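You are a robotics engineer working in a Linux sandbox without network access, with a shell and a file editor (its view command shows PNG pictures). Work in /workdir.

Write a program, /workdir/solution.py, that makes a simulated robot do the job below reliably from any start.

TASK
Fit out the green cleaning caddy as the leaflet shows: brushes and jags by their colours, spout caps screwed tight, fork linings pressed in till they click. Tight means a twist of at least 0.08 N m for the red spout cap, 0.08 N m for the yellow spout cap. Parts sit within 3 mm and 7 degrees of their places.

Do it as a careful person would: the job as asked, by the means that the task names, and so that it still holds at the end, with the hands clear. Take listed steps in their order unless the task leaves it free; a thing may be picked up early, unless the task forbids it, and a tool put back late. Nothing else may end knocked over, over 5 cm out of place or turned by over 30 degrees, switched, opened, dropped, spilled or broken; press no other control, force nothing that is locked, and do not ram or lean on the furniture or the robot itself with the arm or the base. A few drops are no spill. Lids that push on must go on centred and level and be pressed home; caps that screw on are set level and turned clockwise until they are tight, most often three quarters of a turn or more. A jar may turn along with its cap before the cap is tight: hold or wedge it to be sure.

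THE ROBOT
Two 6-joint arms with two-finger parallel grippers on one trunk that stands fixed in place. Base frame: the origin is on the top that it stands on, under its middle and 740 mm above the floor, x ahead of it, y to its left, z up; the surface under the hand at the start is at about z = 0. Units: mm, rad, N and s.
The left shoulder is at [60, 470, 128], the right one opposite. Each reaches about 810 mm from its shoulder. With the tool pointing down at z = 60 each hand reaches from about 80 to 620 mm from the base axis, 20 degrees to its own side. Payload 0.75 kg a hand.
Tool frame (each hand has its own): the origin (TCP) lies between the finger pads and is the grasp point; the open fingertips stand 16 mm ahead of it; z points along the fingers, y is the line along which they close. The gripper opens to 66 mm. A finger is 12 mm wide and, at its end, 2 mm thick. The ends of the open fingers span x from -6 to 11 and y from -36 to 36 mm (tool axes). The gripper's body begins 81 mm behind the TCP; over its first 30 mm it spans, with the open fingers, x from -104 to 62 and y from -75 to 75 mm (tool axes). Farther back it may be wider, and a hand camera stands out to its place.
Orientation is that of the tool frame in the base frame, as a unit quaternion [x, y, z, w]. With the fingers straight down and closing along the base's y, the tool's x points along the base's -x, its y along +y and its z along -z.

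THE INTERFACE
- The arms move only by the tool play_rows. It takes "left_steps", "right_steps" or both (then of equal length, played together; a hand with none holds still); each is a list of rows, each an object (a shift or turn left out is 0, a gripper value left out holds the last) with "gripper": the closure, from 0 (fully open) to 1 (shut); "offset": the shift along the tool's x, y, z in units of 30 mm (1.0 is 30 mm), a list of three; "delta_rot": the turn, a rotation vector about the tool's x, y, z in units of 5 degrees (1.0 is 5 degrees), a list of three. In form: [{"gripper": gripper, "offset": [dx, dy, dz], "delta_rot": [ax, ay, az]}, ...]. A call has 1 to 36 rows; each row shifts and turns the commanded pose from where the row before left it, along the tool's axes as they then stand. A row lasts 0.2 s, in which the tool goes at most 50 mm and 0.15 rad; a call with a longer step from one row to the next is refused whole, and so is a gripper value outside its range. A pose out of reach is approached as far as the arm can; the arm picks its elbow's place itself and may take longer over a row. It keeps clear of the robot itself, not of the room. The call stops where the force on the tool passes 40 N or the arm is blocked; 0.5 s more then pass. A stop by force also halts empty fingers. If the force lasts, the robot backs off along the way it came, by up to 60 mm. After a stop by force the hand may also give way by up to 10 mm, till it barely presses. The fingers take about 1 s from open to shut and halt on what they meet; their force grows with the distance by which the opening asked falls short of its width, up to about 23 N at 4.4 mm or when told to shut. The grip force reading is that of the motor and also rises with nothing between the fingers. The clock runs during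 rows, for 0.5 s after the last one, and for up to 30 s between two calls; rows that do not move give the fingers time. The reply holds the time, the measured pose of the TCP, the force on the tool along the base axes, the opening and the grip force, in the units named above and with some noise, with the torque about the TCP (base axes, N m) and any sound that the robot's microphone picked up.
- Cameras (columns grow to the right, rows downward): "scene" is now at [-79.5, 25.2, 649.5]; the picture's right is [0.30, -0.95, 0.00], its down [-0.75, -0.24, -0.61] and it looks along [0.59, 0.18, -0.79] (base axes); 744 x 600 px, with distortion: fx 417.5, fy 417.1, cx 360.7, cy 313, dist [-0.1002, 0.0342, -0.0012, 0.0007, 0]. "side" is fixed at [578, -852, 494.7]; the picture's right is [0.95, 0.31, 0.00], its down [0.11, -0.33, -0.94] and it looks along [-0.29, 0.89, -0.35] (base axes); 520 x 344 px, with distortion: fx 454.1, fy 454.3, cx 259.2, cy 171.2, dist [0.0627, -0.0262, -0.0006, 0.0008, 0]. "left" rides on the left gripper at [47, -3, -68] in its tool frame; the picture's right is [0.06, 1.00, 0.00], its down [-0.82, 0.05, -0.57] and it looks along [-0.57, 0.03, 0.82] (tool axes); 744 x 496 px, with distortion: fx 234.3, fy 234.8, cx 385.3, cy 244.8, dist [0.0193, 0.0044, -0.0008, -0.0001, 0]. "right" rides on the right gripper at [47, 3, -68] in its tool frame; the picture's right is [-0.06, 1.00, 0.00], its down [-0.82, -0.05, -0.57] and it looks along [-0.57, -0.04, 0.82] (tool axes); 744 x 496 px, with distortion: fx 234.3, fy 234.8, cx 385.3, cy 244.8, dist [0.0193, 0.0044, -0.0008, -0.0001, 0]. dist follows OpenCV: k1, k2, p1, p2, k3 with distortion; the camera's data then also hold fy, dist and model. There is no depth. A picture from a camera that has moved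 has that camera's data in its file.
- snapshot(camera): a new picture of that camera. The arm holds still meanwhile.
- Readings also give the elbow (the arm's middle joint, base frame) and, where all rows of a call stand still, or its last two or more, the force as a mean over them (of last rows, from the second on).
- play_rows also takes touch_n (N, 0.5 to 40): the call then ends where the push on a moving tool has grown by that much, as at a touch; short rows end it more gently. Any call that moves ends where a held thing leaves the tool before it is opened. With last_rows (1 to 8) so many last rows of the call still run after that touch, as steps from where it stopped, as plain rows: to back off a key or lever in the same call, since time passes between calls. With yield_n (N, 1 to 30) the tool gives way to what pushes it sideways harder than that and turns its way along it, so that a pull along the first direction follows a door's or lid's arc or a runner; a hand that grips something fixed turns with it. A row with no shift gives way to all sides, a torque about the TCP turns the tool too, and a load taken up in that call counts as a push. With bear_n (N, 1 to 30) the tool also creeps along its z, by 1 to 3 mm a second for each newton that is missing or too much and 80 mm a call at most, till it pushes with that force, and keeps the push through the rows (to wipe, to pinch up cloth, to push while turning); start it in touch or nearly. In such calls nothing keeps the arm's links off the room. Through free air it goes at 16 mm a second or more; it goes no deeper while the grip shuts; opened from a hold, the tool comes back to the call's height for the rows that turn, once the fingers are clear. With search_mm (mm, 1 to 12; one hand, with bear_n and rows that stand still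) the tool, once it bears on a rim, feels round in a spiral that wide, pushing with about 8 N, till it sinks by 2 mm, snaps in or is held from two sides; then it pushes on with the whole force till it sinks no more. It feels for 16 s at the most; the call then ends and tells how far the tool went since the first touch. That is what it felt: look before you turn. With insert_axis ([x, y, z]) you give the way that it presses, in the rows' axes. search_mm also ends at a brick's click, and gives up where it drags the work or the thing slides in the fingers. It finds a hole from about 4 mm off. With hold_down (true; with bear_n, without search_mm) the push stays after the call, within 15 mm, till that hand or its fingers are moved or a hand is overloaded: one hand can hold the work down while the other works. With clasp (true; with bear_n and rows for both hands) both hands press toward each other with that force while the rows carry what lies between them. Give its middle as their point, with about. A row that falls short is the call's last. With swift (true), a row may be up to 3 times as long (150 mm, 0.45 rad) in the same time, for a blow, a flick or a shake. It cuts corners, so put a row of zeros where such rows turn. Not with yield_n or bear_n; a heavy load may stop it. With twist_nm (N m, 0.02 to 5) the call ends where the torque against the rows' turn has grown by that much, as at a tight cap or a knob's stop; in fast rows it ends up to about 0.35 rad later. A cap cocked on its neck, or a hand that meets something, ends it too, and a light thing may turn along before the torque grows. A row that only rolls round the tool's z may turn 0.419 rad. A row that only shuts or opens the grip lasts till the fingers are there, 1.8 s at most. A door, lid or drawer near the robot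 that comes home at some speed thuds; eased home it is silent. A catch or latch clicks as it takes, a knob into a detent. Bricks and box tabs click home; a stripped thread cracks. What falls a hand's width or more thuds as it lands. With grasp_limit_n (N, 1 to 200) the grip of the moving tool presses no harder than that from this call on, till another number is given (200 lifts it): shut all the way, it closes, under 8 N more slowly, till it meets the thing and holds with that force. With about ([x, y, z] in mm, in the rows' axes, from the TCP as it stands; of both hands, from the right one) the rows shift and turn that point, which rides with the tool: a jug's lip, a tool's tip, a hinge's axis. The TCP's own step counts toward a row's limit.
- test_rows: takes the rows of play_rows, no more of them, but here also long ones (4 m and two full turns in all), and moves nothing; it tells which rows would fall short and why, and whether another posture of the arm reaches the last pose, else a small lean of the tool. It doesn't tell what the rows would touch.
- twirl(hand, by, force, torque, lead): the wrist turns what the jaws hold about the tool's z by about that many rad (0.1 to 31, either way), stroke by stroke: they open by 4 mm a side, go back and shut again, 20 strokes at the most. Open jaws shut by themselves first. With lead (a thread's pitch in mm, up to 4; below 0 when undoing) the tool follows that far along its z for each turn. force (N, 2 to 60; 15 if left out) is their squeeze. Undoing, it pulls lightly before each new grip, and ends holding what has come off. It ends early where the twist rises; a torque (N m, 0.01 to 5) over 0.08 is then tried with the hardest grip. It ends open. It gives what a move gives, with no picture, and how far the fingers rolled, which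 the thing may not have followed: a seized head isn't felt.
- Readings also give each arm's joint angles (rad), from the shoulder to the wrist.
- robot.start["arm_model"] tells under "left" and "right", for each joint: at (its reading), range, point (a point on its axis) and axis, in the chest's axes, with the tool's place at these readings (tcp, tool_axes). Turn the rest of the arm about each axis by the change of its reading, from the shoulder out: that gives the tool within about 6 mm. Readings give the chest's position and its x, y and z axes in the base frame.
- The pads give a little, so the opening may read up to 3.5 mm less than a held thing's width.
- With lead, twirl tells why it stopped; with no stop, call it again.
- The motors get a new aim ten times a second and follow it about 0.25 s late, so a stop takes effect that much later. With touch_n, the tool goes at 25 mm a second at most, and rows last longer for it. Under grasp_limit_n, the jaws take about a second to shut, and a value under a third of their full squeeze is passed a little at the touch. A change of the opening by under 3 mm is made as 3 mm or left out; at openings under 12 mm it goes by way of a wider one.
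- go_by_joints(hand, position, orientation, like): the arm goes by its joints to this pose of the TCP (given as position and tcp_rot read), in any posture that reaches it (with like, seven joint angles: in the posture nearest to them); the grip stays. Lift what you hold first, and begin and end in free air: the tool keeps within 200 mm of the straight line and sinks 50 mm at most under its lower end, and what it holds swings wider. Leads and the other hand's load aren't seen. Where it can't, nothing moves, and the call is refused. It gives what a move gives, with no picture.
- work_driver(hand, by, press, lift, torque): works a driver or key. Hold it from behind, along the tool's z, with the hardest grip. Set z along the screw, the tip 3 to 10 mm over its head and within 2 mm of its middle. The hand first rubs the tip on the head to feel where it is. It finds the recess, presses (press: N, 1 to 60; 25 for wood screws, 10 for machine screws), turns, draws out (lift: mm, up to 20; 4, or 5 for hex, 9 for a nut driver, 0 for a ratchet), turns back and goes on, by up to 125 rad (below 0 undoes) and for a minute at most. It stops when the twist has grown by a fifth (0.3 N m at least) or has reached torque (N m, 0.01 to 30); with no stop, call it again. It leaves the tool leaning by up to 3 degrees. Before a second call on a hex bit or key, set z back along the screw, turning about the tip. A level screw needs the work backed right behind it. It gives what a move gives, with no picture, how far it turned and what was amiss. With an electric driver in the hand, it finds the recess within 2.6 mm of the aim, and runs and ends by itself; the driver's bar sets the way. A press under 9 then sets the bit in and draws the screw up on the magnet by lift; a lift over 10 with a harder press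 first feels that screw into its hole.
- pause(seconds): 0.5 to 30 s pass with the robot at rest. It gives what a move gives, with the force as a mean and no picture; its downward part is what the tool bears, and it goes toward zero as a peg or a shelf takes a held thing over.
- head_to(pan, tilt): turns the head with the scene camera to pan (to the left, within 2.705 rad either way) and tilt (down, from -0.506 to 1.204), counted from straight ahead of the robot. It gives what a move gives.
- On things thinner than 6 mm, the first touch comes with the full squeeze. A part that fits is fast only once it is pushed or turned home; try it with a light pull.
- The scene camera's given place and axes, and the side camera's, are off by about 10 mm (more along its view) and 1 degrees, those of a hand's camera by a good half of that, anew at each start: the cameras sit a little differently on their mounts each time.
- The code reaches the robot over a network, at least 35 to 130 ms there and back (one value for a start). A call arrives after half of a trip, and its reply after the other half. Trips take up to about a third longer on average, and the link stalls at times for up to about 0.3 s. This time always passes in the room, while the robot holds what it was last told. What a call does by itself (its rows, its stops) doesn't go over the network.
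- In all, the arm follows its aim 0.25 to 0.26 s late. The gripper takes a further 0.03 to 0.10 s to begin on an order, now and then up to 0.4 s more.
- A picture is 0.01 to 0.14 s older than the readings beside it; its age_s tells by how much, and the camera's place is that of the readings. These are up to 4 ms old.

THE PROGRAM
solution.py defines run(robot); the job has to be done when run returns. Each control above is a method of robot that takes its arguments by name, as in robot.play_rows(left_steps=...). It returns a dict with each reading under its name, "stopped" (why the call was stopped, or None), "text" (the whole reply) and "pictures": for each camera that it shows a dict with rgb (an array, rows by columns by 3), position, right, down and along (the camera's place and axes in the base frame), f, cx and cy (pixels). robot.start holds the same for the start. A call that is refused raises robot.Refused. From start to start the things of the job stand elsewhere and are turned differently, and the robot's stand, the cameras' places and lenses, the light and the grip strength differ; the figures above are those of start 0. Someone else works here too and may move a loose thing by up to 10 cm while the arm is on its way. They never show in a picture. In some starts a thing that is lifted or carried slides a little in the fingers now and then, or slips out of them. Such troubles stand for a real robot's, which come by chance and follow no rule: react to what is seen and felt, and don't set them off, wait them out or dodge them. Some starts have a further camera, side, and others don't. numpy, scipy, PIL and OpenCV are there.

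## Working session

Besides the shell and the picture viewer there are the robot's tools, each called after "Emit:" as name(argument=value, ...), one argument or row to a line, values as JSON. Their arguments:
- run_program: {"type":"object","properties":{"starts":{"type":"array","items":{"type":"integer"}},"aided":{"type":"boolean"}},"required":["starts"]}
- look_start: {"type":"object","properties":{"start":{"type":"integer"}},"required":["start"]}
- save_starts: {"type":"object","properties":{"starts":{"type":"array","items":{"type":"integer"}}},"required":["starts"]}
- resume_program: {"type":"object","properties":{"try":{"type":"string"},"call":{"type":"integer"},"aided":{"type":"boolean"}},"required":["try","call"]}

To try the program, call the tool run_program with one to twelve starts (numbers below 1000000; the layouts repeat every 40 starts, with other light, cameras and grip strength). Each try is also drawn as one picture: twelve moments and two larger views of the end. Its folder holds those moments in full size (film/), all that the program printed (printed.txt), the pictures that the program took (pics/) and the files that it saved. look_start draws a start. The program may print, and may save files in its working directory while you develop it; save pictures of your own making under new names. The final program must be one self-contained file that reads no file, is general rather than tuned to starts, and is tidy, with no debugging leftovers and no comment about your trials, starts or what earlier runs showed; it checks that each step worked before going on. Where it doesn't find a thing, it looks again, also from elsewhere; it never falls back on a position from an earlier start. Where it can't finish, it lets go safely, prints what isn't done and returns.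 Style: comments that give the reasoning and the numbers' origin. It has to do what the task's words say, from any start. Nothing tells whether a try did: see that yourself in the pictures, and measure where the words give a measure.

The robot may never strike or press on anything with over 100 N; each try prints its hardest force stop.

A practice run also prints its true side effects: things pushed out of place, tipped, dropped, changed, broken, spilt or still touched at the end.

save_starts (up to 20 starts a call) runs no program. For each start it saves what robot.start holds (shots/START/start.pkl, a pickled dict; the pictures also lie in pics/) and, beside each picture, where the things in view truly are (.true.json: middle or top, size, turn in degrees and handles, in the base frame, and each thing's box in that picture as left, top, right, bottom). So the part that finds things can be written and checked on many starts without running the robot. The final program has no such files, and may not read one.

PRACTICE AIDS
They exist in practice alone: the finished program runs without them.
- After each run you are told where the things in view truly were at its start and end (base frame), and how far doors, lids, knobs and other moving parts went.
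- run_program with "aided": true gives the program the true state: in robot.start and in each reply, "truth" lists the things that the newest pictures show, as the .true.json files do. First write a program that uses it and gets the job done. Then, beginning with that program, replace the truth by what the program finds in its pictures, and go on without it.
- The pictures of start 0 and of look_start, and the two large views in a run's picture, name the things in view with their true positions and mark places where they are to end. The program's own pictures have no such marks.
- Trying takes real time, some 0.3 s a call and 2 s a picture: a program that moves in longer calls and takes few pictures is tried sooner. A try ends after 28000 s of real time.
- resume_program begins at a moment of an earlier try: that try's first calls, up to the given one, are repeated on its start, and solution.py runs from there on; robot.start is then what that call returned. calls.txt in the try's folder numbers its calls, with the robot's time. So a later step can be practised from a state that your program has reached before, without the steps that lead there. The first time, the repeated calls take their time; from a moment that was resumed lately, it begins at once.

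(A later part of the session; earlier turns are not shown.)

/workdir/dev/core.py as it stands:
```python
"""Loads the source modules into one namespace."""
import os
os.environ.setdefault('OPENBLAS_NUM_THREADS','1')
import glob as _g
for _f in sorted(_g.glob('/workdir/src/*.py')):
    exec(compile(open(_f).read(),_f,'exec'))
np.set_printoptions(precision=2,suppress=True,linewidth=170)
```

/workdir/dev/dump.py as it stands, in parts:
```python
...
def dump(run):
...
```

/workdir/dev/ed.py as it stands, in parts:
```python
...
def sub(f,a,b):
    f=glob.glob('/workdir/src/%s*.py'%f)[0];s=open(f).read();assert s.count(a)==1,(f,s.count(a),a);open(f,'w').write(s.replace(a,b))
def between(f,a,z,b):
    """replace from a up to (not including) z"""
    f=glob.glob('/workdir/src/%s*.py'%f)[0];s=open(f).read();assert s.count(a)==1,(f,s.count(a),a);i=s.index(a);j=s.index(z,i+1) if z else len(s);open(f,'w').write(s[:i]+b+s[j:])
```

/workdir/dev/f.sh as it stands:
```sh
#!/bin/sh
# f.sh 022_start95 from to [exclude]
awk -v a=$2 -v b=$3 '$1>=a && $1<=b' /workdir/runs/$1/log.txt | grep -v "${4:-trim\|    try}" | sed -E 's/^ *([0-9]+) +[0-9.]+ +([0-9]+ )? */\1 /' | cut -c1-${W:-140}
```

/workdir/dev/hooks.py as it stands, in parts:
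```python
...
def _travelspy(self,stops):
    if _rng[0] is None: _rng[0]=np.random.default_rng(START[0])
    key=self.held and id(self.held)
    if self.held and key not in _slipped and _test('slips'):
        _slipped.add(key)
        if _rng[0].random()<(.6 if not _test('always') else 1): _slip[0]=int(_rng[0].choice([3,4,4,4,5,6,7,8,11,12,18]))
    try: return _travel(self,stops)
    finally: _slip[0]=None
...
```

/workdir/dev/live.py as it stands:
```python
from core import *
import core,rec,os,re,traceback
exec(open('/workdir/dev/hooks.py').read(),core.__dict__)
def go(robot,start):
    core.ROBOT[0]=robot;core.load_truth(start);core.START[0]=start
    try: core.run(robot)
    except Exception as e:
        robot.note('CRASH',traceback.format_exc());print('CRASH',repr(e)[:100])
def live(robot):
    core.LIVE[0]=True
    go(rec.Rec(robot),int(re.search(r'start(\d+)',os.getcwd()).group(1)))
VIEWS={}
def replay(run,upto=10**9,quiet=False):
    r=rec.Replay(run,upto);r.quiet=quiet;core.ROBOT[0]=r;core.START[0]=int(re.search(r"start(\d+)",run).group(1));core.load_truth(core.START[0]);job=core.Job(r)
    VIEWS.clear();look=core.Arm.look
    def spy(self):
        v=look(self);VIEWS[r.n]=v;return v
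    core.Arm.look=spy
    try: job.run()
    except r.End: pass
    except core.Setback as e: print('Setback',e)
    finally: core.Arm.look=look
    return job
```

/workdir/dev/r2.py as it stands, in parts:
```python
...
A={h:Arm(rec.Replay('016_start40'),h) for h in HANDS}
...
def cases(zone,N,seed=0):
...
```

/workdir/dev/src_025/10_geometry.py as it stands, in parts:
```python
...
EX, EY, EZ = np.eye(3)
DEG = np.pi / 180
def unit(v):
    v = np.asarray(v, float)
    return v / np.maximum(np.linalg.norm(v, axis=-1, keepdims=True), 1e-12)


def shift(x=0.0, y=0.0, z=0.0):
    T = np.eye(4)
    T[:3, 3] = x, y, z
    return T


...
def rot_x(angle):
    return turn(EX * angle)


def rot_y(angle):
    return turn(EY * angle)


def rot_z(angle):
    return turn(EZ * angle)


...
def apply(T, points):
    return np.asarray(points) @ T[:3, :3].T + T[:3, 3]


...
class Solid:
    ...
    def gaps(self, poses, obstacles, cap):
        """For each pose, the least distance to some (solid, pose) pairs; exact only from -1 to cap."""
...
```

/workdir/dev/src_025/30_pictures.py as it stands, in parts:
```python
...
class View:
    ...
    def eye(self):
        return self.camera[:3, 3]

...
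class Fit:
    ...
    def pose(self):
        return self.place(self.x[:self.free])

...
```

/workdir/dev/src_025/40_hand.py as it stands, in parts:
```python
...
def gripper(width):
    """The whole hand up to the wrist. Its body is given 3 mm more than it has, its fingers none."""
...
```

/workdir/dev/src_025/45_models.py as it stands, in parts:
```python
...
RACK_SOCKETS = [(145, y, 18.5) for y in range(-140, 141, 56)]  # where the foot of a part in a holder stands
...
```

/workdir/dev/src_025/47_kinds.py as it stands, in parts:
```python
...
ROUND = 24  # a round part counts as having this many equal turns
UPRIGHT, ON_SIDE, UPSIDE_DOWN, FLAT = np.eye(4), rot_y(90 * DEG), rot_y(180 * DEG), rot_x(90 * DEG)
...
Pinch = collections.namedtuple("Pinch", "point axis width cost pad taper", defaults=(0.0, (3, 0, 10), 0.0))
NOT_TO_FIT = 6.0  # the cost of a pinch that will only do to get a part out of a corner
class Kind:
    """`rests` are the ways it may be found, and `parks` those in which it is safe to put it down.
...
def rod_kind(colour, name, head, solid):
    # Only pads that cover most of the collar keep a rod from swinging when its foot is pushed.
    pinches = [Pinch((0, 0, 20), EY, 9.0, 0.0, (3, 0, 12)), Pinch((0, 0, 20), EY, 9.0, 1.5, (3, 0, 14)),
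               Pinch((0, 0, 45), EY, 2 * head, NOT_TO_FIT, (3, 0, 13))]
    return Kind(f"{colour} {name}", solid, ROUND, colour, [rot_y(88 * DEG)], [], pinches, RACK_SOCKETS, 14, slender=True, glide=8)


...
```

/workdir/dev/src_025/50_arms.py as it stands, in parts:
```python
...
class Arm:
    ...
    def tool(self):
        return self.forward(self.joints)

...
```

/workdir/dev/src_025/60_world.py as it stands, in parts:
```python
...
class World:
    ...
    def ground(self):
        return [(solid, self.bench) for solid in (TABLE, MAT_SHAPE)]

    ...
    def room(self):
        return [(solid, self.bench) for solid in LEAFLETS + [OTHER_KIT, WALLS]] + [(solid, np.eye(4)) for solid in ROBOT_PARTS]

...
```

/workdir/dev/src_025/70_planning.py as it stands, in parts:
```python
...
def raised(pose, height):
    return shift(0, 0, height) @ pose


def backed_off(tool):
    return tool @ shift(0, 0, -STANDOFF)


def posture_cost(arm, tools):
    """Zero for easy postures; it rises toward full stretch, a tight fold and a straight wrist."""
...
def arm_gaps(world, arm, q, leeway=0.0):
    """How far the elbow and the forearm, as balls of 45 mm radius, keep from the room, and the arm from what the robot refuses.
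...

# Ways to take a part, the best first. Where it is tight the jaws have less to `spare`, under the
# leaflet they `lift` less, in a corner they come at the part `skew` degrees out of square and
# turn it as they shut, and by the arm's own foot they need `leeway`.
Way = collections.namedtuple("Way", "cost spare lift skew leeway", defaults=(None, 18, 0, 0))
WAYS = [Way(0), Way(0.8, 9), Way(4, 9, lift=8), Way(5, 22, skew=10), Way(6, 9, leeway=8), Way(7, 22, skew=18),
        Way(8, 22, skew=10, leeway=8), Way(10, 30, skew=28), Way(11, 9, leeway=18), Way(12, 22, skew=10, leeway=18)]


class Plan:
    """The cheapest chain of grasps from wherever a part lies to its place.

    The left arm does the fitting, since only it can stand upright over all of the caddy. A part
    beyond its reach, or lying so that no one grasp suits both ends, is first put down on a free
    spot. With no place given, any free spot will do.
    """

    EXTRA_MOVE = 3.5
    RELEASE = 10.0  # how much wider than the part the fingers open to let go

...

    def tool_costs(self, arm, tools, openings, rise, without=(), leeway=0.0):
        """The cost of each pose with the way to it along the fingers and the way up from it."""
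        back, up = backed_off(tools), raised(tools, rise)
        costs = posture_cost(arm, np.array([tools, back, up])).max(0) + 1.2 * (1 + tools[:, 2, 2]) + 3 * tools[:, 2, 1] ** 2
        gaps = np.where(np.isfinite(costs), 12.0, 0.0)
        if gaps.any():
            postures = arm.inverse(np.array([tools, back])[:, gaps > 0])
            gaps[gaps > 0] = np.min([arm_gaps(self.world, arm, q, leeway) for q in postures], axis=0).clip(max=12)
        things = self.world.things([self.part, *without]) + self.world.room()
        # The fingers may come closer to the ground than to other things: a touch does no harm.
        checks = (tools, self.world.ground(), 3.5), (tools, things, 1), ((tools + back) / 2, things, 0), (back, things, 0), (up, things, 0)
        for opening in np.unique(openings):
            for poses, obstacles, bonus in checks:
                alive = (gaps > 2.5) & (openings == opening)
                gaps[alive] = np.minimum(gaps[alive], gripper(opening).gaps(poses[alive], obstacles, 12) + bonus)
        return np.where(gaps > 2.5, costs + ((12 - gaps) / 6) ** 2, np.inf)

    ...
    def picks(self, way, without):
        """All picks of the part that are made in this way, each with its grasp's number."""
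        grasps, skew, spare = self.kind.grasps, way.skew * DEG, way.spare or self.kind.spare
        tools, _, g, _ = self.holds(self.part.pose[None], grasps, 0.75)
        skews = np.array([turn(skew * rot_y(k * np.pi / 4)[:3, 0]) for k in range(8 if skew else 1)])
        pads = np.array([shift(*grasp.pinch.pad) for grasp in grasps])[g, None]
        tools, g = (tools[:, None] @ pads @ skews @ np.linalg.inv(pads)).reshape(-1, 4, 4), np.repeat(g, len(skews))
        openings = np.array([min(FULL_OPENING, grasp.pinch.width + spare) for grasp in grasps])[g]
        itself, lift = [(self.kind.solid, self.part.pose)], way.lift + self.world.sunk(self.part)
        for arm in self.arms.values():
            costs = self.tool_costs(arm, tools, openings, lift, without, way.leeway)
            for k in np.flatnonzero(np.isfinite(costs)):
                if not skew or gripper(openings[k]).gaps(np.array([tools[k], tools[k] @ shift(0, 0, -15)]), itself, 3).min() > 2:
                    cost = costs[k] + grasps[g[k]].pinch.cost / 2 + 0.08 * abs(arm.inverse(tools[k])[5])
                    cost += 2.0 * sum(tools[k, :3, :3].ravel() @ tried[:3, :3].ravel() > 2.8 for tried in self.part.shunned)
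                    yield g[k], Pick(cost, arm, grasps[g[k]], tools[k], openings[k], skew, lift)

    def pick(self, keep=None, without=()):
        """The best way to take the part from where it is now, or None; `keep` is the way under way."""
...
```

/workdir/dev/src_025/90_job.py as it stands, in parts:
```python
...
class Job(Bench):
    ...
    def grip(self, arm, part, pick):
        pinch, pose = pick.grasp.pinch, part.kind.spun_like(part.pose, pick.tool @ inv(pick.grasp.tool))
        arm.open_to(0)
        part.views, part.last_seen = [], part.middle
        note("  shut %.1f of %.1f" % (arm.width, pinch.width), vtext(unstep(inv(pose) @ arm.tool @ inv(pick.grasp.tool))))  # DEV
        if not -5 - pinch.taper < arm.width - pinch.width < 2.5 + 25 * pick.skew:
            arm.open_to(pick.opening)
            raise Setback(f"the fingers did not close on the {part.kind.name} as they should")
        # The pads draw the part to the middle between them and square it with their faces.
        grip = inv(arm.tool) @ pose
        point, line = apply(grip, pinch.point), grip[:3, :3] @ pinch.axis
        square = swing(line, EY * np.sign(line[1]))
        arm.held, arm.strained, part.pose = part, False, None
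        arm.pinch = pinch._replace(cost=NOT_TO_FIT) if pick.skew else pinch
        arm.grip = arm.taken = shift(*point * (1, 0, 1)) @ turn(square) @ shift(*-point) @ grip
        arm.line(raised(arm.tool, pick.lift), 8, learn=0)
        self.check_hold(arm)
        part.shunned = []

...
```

```bash
cd /workdir/dev; cat > r3.py <<'E'
from r2 import *
import core
def best_gap(W,p,points,spare,pads,tilts,leans,yaws=(0,)):
    """largest min(thing gap, ground gap+3) over candidate tools"""
    k=p.kind;out=[]
    ax=p.pose[:3,2]*(1,1,0);ax=unit(ax);base=np.eye(4);base[:3,:3]=np.c_[-ax,np.cross(-EZ,-ax),-EZ]
    things=W.things([p])+W.room();best=(-9,None)
    for z,w in points(k):
        T=[];I=[]
        for pad in pads:
          for t in tilts:
            for l in leans:
              for y in yaws:
                for f in (0,np.pi):
                    T.append(shift(*apply(p.pose,(0,0,z)))@base@rot_x(t*DEG)@rot_y(l*DEG)@rot_z(f+y*DEG)@shift(-3,0,-pad));I.append((z,pad,t,l,y,f))
        T=np.array(T);G=gripper(round(w+spare))
        ok=np.isfinite(posture_cost(A['left'],np.array([T,backed_off(T)])).max(0))|np.isfinite(posture_cost(A['right'],np.array([T,backed_off(T)])).max(0))
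        T=T[ok];I=[i for i,o in zip(I,ok) if o]
        if not len(T): continue
        g=G.gaps(raised(T,GR),W.ground(),6);T=T[g>0];I=[i for i,o in zip(I,g>0) if o]
        if not len(T): continue
        g=np.minimum(G.gaps(T,things,6),G.gaps(backed_off(T),things,6))
        if g.max()>best[0]: best=(g.max(),I[g.argmax()])
    return best
def head(k): return k.solid.pieces[3].corners[:,0].max()*2
P0=lambda k:[(20,9),(45,head(k))]
P1=lambda k:[(20,9),(45,head(k)),(6,4.6),(k.solid.corners[:,2].max()-8,head(k))]
zone=sys.argv[1]
C=list(cases(zone,60))
for name,GR,args in [('base',1,(P0,9,(12,14),range(-45,46,15),range(-60,61,15))),
   ('spare6',1,(P0,6,(12,14),range(-45,46,15),range(-60,61,15))),
   ('spare6 fine',1,(P0,6,(14,),np.arange(-30,31,7.5),range(-60,61,15))),
   ('spare6 fine gr2.5',2.5,(P0,6,(14,),np.arange(-30,31,7.5),range(-60,61,15))),
   ('pts spare6 fine gr2.5',2.5,(P1,6,(14,),np.arange(-30,31,7.5),range(-60,61,15))),
   ('pts spare6 15deg gr2.5',2.5,(P1,6,(14,),np.arange(-30,31,15),range(-60,61,15))),
   ('pts spare7 15deg gr1',1,(P1,7,(14,),np.arange(-30,31,15),range(-60,61,15))),
   ('pts spare7 fine gr2.5 yaw',2.5,(P1,7,(14,),np.arange(-30,31,7.5),range(-60,61,15),(-10,0,10))),
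   ]:
    t0=time.time();R=[best_gap(W,p,*args) for W,p,*_ in C];g=np.array([r[0] for r in R])
    print('%-28s'%name,[int((g>t).sum()) for t in (3,1.5,.5,-.5)],'of',len(C),'%.1fs'%((time.time()-t0)/len(C)),flush=True)
print([(c[4][0],*map(int,c[4][1]),int(c[4][2]),int(np.degrees(c[4][3]))) for c,x in zip(C,g) if x<.5])
E
(python3 r3.py channel > a1.txt & python3 r3.py deck > a2.txt; wait; cat a1.txt a2.txt)
```

```text
base                         [13, 23, 25, 36] of 60 0.0s
spare6                       [22, 28, 38, 42] of 60 0.0s
spare6 fine                  [30, 34, 43, 46] of 60 0.0s
spare6 fine gr2.5            [31, 36, 45, 49] of 60 0.1s
pts spare6 fine gr2.5        [37, 46, 52, 55] of 60 0.1s
pts spare6 15deg gr2.5       [30, 41, 48, 52] of 60 0.1s
pts spare7 15deg gr1         [28, 36, 42, 45] of 60 0.1s
pts spare7 fine gr2.5 yaw    [42, 50, 55, 55] of 60 0.3s
[('blue jag', 125, -126, 140, -94), ('yellow jag', 87, 59, 190, 99), ('red jag', 79, 21, 190, -89), ('red jag', 82, 116, 190, -79), ('red brush', 80, -88, 290, -88)]
base                         [46, 55, 56, 57] of 60 0.1s
spare6                       [48, 56, 56, 57] of 60 0.1s
spare6 fine                  [48, 56, 56, 57] of 60 0.0s
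spare6 fine gr2.5            [48, 56, 56, 57] of 60 0.0s
pts spare6 fine gr2.5        [50, 59, 59, 59] of 60 0.1s
pts spare6 15deg gr2.5       [50, 59, 59, 59] of 60 0.1s
pts spare7 15deg gr1         [50, 59, 59, 59] of 60 0.1s
pts spare7 fine gr2.5 yaw    [51, 59, 59, 59] of 60 0.2s
[('red jag', -10, -136, 190, 356)]
```

```bash
cd /workdir/dev; ./f.sh 026_start54 526 568 | grep -v final | head -60; grep -h "shut" ../runs/026_start*/log.txt | grep -v "of 9.0\|of [1-6][0-9]\." | sed -E 's/^ *([0-9]+) +[0-9.]+ +([0-9]+ )? */\1 /' | head -50
```

```text
526 SETBACK the blue brush slipped out of the fingers
534 detect blue brush 0.79 (456.2,206.4,56.0 t1.4 a157 y16.3) err 1.2,0.4,0.0 t0
534 pick blue brush left 3.9 (461.1,210.0,50.9 t16.4 a-27 y-28.4) (0, 0, 20) 23.0 skew0
538 confirm blue brush 0.79 (457.6,207.1,56.0 t4.2 a156 y22.2) err 2.6,1.1,0.0 t0
538 together 2 0.76 (457.6,207.1,55.9 t3.2 a151 y20.3) err 2.6,1.1,-0.1 t0
538 pick blue brush left 3.8 (462.0,210.9,52.7 t18.2 a-24 y-24.2) (0, 0, 20) 23.0 skew0
543 at part [0.0 0.8 -1.0 | -0.2 -0.1 -0.2]
544 confirm blue brush 0.50 (456.2,208.1,56.0 t1.2 a139 y20.3) err 1.2,2.1,-0.0 t0
544 together 3 0.61 (453.8,209.0,56.1 t0.8 a-12 y18.0) err -1.2,3.0,0.1 t0
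544 shifted [4.1 0.2 -1.6 | -0.1 4.0 0.0]
547 shut 6.5 of 9.0 [2.9 0.1 0.9 | -0.2 -4.1 0.1]
549 carry True (296.1,331.9,47.8 t0.2 a-19 y135.1) (296.4,331.7,82.9 t19.2 a135 y135.1)
552 grip 0.45 0.56 [-0.7 -0.3 -0.3 | -0.2 0.1 0.0] [-0.3 -0.2 -3.4 | 0.3 -7.2 -0.5]
552 host 0.97 101 [ 0.22  0.52 -0.13] [ 0.01 -0.19  0.39]
556 feel r0.0 level 14.2 [-0.16 -0.27 13.93] [-0.1  0.5  0.8]
557 feel r0.0 level 11.3 [-0.57 -0.12 10.25] [0.6 0.2 0.8]
558 feel r0.0 level 8.4 [ 0.21 -0.32  7.45] [0.2 0.1 1.6]
559 feel r0.0 level 6.3 [ 0.03 -0.24  5.92] [-1.2  0.7  1. ]
560 feel r0.0 level 3.6 [ 0.21 -0.61  3.97] [ 0.1 -0.7  1.7]
560 down True [0.2 -0.6 4.0 | -0.1 -0.1 -0.0] [ 0.1 -0.7  1.7]
562 released [0.0 0.1 0.0 | 0.0 -0.0 -0.1]
565 inspect 0.24 [1.7 1.0 0.3 | 0.8 -0.7 -7.1] (293.5,330.5,85.5 t1.1 a-133 y128.0) FAR
565 inspect 0.23 [0.8 2.3 0.3 | 1.7 0.1 -6.1] (293.1,331.1,85.5 t1.8 a-91 y129.0) FAR
565 confirm blue brush 0.73 (276.7,360.6,66.6 t85.1 a119 y119.3) lean err -1.3,0.6,-0.4 t90
565 SETBACK the blue brush does not sit in its place
568 SETBACK the blue brush can't be gripped where it lies
560 shut 7.0 of 7.0 [-1.4 -0.3 1.3 | 0.3 2.7 -0.1]
784 shut 4.9 of 5.4 [-1.6 -0.0 -0.0 | -0.3 -0.9 -0.0]
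363 shut 4.9 of 5.4 [-0.7 1.0 0.8 | 0.2 1.6 -0.1]
461 shut 7.0 of 7.0 [1.5 -4.6 0.5 | -8.9 -0.5 -0.4]
659 shut 8.1 of 8.8 [0.7 -0.3 -0.3 | -0.8 -0.1 0.1]
767 shut 4.9 of 5.4 [-1.7 1.1 1.1 | -0.0 0.8 -0.1]
646 shut 9.0 of 7.0 [1.2 -9.7 1.5 | -13.8 -1.6 -0.7]
893 shut 8.9 of 8.6 [0.8 0.1 0.1 | 0.4 -0.3 -0.3]
540 shut 4.3 of 5.0 [-1.2 0.2 0.5 | 0.5 2.0 0.1]
```

```bash
cd /workdir/dev; grep -h "shut.*of 9.0" ../runs/02[3-6]_start*/log.txt | sed -E 's/.*shut ([0-9.]+) of.*/\1/' | sort -n | uniq -c | tr '\n' ';'; echo; ./f.sh 026_start56 207 300 | grep -v "final\|together" | head -70
```

```text
      1 0.0;      1 6.5;      1 7.8;      5 7.9;     30 8.0;     98 8.1;     57 8.2;      9 8.3;      3 8.4;      1 8.6;      1 9.0;      1 11.7;      1 14.3;      1 15.8;
207 confirm red jag 0.85 (415.6,108.3,17.5 t89.0 a123 y123.4) err 0.6,0.3,1.5 t94
207 SETBACK the red jag can't be gripped where it lies
214 detect red brush 0.65 (408.0,116.6,20.6 t89.8 a124 y124.4) lean FAR
214 detect red jag 0.00 none
214 detect red jag 0.00 none
217 detect red jag 0.00 (450.2,164.8,47.0 t2.3 a52 y5.7) FAR
217 detect red jag 0.00 (450.2,164.8,47.0 t2.3 a52 y5.7) FAR
220 detect red jag 0.46 (432.9,155.9,24.3 t58.9 a-166 y-173.2) lean FAR
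220 detect red jag 0.46 (432.9,155.9,24.3 t58.9 a-166 y-173.2) lean FAR
223 detect red jag 0.46 (432.9,155.9,24.3 t58.9 a-166 y-173.2) lean FAR
223 detect red jag 0.46 (432.9,155.9,24.3 t58.9 a-166 y-173.2) lean FAR
226 detect red jag 0.00 none
226 detect red jag 0.00 none
231 detect red jag 0.34 (413.6,109.8,17.0 t87.4 a121 y120.8) lean err -1.4,1.8,1.0 t94
231 detect red jag 0.34 (413.6,109.8,17.0 t87.4 a121 y120.8) lean err -1.4,1.8,1.0 t94
234 detect red jag 0.65 (430.3,161.3,40.1 t75.5 a-179 y179.1) lean FAR
234 pick red jag left 5.0 (434.8,164.1,46.8 t30.7 a6 y179.4) (0, 0, 20) 23.0 skew0
240 confirm red jag 0.64 (430.0,160.9,44.6 t72.7 a-179 y-179.2) lean FAR
240 pick red jag left 2.3 (434.8,164.4,51.3 t27.7 a-1 y-178.9) (0, 0, 20) 23.0 skew0
245 at part [0.2 -1.4 0.1 | 0.0 -0.1 -0.2]
246 confirm red jag 0.60 (431.1,161.8,39.2 t72.6 a-179 y-167.2) lean FAR
246 shifted [-3.2 -0.8 6.9 | -0.1 3.3 0.1]
248 SETBACK the red jag has moved
252 pick red jag left 5.9 (437.4,164.7,45.5 t46.0 a1 y0.3) (0, 0, 20) 23.0 skew0
256 confirm red jag 0.38 (431.1,162.4,37.7 t82.7 a175 y178.8) lean FAR
256 SETBACK the red jag is no longer where it was
263 detect red jag 0.09 (452.6,161.4,47.0 t5.2 a-59 y3.9) FAR
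263 detect red jag 0.09 (452.6,161.4,47.0 t5.2 a-59 y3.9) FAR
266 detect red jag 0.11 (452.3,162.3,47.0 t4.0 a15 y7.6) FAR
266 detect red jag 0.11 (452.3,162.3,47.0 t4.0 a15 y7.6) FAR
271 detect red jag 0.14 (450.8,163.3,47.0 t4.2 a33 y-1.4) FAR
271 detect red jag 0.14 (450.8,163.3,47.0 t4.2 a33 y-1.4) FAR
276 detect red jag 0.14 (450.8,163.3,47.0 t4.2 a33 y-1.4) FAR
276 detect red jag 0.14 (450.8,163.3,47.0 t4.2 a33 y-1.4) FAR
279 detect red jag 0.61 (300.8,271.6,65.0 t88.6 a-89 y-89.6) lean FAR
279 pick red jag left 6.8 (309.7,274.5,72.6 t40.4 a132 y-90.1) (0, 0, 20) 23.0 skew0
283 confirm red jag 0.60 (313.0,276.4,68.3 t88.3 a-89 y-89.4) FAR
283 pick red jag left 3.9 (321.9,279.3,76.0 t40.1 a132 y-90.1) (0, 0, 20) 23.0 skew0
285 confirm red jag 0.55 (313.9,277.4,69.7 t88.6 a-89 y-89.5) FAR
285 pick red jag left 4.0 (322.3,280.1,75.3 t43.3 a134 y-89.8) (0, 0, 20) 23.0 skew0
290 at part [-0.7 0.1 -0.5 | -0.1 0.1 0.2]
291 confirm red jag 0.37 (311.5,277.2,62.4 t48.7 a-58 y-25.8) lean FAR
291 shifted [0.0 0.0 0.0 | -0.0 -0.0 -0.0]
293 shut 0.0 of 9.0 [-0.1 -0.1 0.0 | 0.1 0.0 0.0]
296 SETBACK the fingers did not close on the red jag as they should
296 ===== yellow jag
296 pick yellow jag left 2.4 (462.6,219.3,50.5 t0.4 a-30 y-32.3) (0, 0, 20) 23.0 skew0
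299 loose 0.96 223 [ 0.36 -0.11 -1.42] [-0.22  0.31 -0.02]
299 confirm yellow jag 0.88 (455.3,218.5,47.0 t0.7 a-16 y-3.1) err 0.3,0.5,0.0 t0
299 pick yellow jag left 1.5 (463.0,220.8,50.5 t0.7 a3 y-20.5) (0, 0, 20) 23.0 skew0
```

```bash
cd /workdir/dev; cat ed.py; grep -h " shut " ../runs/02[2-6]_start*/log.txt | sed -E 's/.*shut ([0-9.]+) of ([0-9.]+).*/\2 \1/' | sort -n -k1 -k2 | awk '{if($1!=p){if(p!="")print p": n="n" low "a[1]" "a[2]" "a[3]" "a[4]" med "a[int(n/2)+1]" high "a[n-1]" "a[n];p=$1;n=0;delete a}a[++n]=$2}END{print p": n="n" low "a[1]" "a[2]" med "a[int(n/2)+1]}'
```

```text
import glob
def sub(f,a,b):
    f=glob.glob('/workdir/src/%s*.py'%f)[0];s=open(f).read();assert s.count(a)==1,(f,s.count(a),a);open(f,'w').write(s.replace(a,b))
def between(f,a,z,b):
    """replace from a up to (not including) z"""
    f=glob.glob('/workdir/src/%s*.py'%f)[0];s=open(f).read();assert s.count(a)==1,(f,s.count(a),a);i=s.index(a);j=s.index(z,i+1) if z else len(s);open(f,'w').write(s[:i]+b+s[j:])
5.0: n=1 low 4.3    med 4.3 high  4.3
5.4: n=3 low 4.9 4.9 4.9  med 4.9 high 4.9 4.9
7.0: n=3 low 7.0 7.0 9.0  med 7.0 high 7.0 9.0
8.6: n=1 low 8.9    med 8.9 high  8.9
8.8: n=1 low 8.1    med 8.1 high  8.1
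9.0: n=274 low 0.0 6.5 7.8 7.9 med 8.1 high 14.3 15.8
16.0: n=75 low 15.0 15.0 15.0 15.1 med 15.2 high 16.0 27.2
17.4: n=3 low 17.0 17.0 17.0  med 17.0 high 17.0 17.0
19.6: n=53 low 10.1 10.3 10.4 10.4 med 18.2 high 19.0 19.1
24.0: n=42 low 22.2 22.3 22.3 22.3 med 22.6 high 22.8 22.8
25.0: n=56 low 23.2 23.2 23.2 23.2 med 23.4 high 23.8 23.8
26.7: n=142 low 25.1 25.2 25.2 25.2 med 25.9 high 26.2 32.4
34.0: n=63 low 32.7 32.7 32.7 32.8 med 32.9 high 33.1 33.1
43.2: n=3 low 40.0 40.1 40.5  med 40.1 high 40.1 40.5
44.0: n=72 low 42.7 42.7 42.8 42.8 med 42.9 high 44.6 47.3
50.2: n=127 low 46.7 46.7 46.7 46.7 med 47.0 high 49.0 49.0
56.0: n=49 low 55.6 55.6 55.6 55.8 med 55.8 high 58.0 58.3
61.0: n=2 low 59.2 60.1   med 60.1 high 59.2 60.1
756: n=1 low 940.7  med 940.7
```

```bash
cd /workdir/dev; python3 - <<'E'
from ed import *
between('47','    pinches = [Pinch((0, 0, 20), EY, 9.0, 0.0','\n\nBLOCK','''    pinches = [Pinch((0, 0, 20), EY, 9.0, 0.0, (3, 0, 12)), Pinch((0, 0, 20), EY, 9.0, 1.5, (3, 0, 14))]
    spots = {6: 4.6, 45: 2 * head, solid.corners[:, 2].max() - 12: 2 * head}  # along a wall, only one end may be free
    pinches += [Pinch((0, 0, z), EY, width, NOT_TO_FIT, (3, 0, 14)) for z, width in spots.items()]
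    return Kind(f"{colour} {name}", solid, ROUND, colour, [rot_y(88 * DEG)], [UPRIGHT], pinches, RACK_SOCKETS, 14, slender=True, glide=8)
''')
between('70','# Ways to take a part','\n\nclass Plan','''# Ways to take a part, the best first. Where it is tight the jaws have less to `spare`, under the
# leaflet they `lift` less, in a corner they come at the part `skew` degrees out of square and
# turn it as they shut, by the arm's own foot they need `leeway`, and in a gap they may `graze` its sides.
Way = collections.namedtuple("Way", "cost spare lift skew leeway graze", defaults=(None, 18, 0, 0, 0))
WAYS = [Way(0), Way(0.8, 9), Way(4, 9, lift=8), Way(5, 22, skew=10), Way(5, 7, skew=8), Way(6, 9, leeway=8), Way(7, 22, skew=18),
        Way(8, 22, skew=10, leeway=8), Way(9, 7, skew=8, graze=1.3), Way(10, 30, skew=28), Way(11, 9, leeway=18),
        Way(12, 22, skew=10, leeway=18), Way(13, 6, graze=2)]
''')
sub('70','def tool_costs(self, arm, tools, openings, rise, without=(), leeway=0.0):','def tool_costs(self, arm, tools, openings, rise, without=(), way=WAYS[0]):')
sub('70','arm_gaps(self.world, arm, q, leeway) for','arm_gaps(self.world, arm, q, way.leeway) for')
sub('70','''        checks = (tools, self.world.ground(), 3.5), (tools, things, 1), ((tools + back) / 2, things, 0), (back, things, 0), (up, things, 0)
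''','''        checks = [(raised(tools, way.graze), self.world.ground(), 3.5), (tools, things, 1 + way.graze)]
        checks += [(poses, things, way.graze) for poses in ((tools + back) / 2, back, up)]
''')
sub('70','lift, without, way.leeway)','lift, without, way)')
sub('90','''        if not -5 - pinch.taper <''','''        give = 2 if part.kind.slender else 5  # the pads give 1 mm on a rod, unless they have it by their edges, and up to 3.5 on the rest
        if not -give - pinch.taper <''')
E
(python3 r2.py channel 100 & python3 r2.py deck 100; wait)
```

```text
deck no pick 1/100 [95  1  0  1  2] 0.1s each
[('red jag', -10, -136, 190, 356)]
channel no pick 11/100 [23 24  0  1 27  0  1  0  9  1  0  0  3] 0.3s each
[('blue jag', 125, -126, 140, -94), ('yellow jag', 87, 59, 190, 99), ('red jag', 79, 21, 190, -89), ('red jag', 82, 116, 190, -79), ('red jag', 83, 126, 240, 83), ('red brush', 80, -88, 290, -88), ('blue jag', 84, 17, 190, 92), ('red jag', 124, 49, 140, 81), ('yellow jag', 91, 93, 190, 88), ('red jag', 87, -89, 190, 80), ('red brush', 79, 158, 190, 92)]
```

```bash
cd /workdir/dev; python3 - <<'E'
from ed import *
sub('47','[rot_y(88 * DEG)], [UPRIGHT], pinches','[rot_y(88 * DEG)], [], pinches')
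between('70','WAYS = [','\n\nclass Plan','''WAYS = [Way(0), Way(0.8, 9), Way(4, 9, lift=8), Way(5, 22, skew=10), Way(6, 9, leeway=8), Way(7, 22, skew=18), Way(7, 7, skew=8),
        Way(8, 22, skew=10, leeway=8), Way(10, 30, skew=28), Way(10, 7, skew=8, graze=1.3), Way(11, 9, leeway=18),
        Way(12, 22, skew=10, leeway=18), Way(13, 6, graze=2)]
''')
E
cat > r4.py <<'E'
from r2 import *
zone,N=sys.argv[1],int(sys.argv[2]);n=0
for W,p,pl,goal,info in cases(zone,N,3):
    t0=time.time();plan=Plan(W,A,p,pl,goal);pk=plan.pick()
    print(info[0],*map(int,info[1]),int(np.degrees(info[3])),pk and (pk.arm.hand,'%.1f'%pk.cost,pk.grasp.pinch.point,pk.opening,round(pk.skew/DEG),pk.tool[:3,2].round(2)),'%.1fs'%(time.time()-t0),len(p.kind.grasps))
E
python3 r4.py channel 14
```

```text
yellow brush 91 102 -96 ('left', '22.5', (0, 0, 20), np.float64(16.0), 8, array([-0.26, -0.  , -0.97])) 3.3s 112
yellow brush 84 -36 78 ('left', '21.2', (0, 0, np.float64(63.0)), np.float64(16.0), 0, array([-0.48,  0.13, -0.87])) 3.0s 112
yellow brush 112 66 -95 ('left', '15.9', (0, 0, 20), np.float64(16.0), 8, array([ 0.04,  0.47, -0.88])) 3.6s 112
yellow jag 103 92 97 ('left', '20.9', (0, 0, 6), np.float64(13.6), 0, array([-0.  ,  0.03, -1.  ])) 2.8s 88
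red jag 120 -24 110 ('left', '20.9', (0, 0, 45), np.float64(14.0), 0, array([ 0.08, -0.21, -0.97])) 2.3s 88
blue brush 110 36 99 ('left', '14.7', (0, 0, 20), np.float64(16.0), 8, array([ 0.08, -0.46, -0.88])) 3.6s 112
yellow brush 97 -141 -100 ('left', '20.1', (0, 0, 6), np.float64(13.6), 0, array([-0.01, -0.03, -1.  ])) 3.4s 112
blue jag 122 158 -73 None 1.4s 88
red brush 104 -127 -112 ('left', '20.1', (0, 0, 45), np.float64(19.4), 0, array([-0.25,  0.07, -0.97])) 3.1s 112
yellow jag 98 139 91 ('left', '23.8', (0, 0, 20), np.float64(16.0), 8, array([-0.1 ,  0.28, -0.95])) 2.5s 88
red jag 105 -32 -103 ('left', '15.5', (0, 0, 20), np.float64(18.0), 0, array([-0.01, -0.03, -1.  ])) 2.4s 88
red brush 123 22 100 ('left', '29.9', (0, 0, np.float64(63.0)), np.float64(12.4), 8, array([ 0.34,  0.09, -0.94])) 2.9s 112
blue jag 82 124 -95 None 1.0s 88
red brush 100 72 88 ('left', '15.7', (0, 0, 20), np.float64(23.0), 0, array([-0.26,  0.04, -0.97])) 3.6s 112
```

```bash
cd /workdir/dev; python3 - <<'E'
import json
S=range(64,72)
json.dump({str(s):["block","jag","brush"] for s in S},open('only.json','w'))
json.dump({str(s):["slips","always"] for s in S},open('tests.json','w'))
E
sed -i "s/if _rng\[0\].random()<(.6 if not _test('always') else 1):/if _rng[0].random()<(.6 if not _test('always') else self.held.kind.slender):/" hooks.py; grep -n "always" hooks.py; cp solution_live.py ../solution.py; cat solution_live.py
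```

```text
92:        if _rng[0].random()<(.6 if not _test('always') else self.held.kind.slender): _slip[0]=int(_rng[0].choice([3,4,4,4,5,6,7,8,11,12,18]))
import sys
sys.path.insert(0,'/workdir/dev')
import live
def run(robot): live.live(robot)
```

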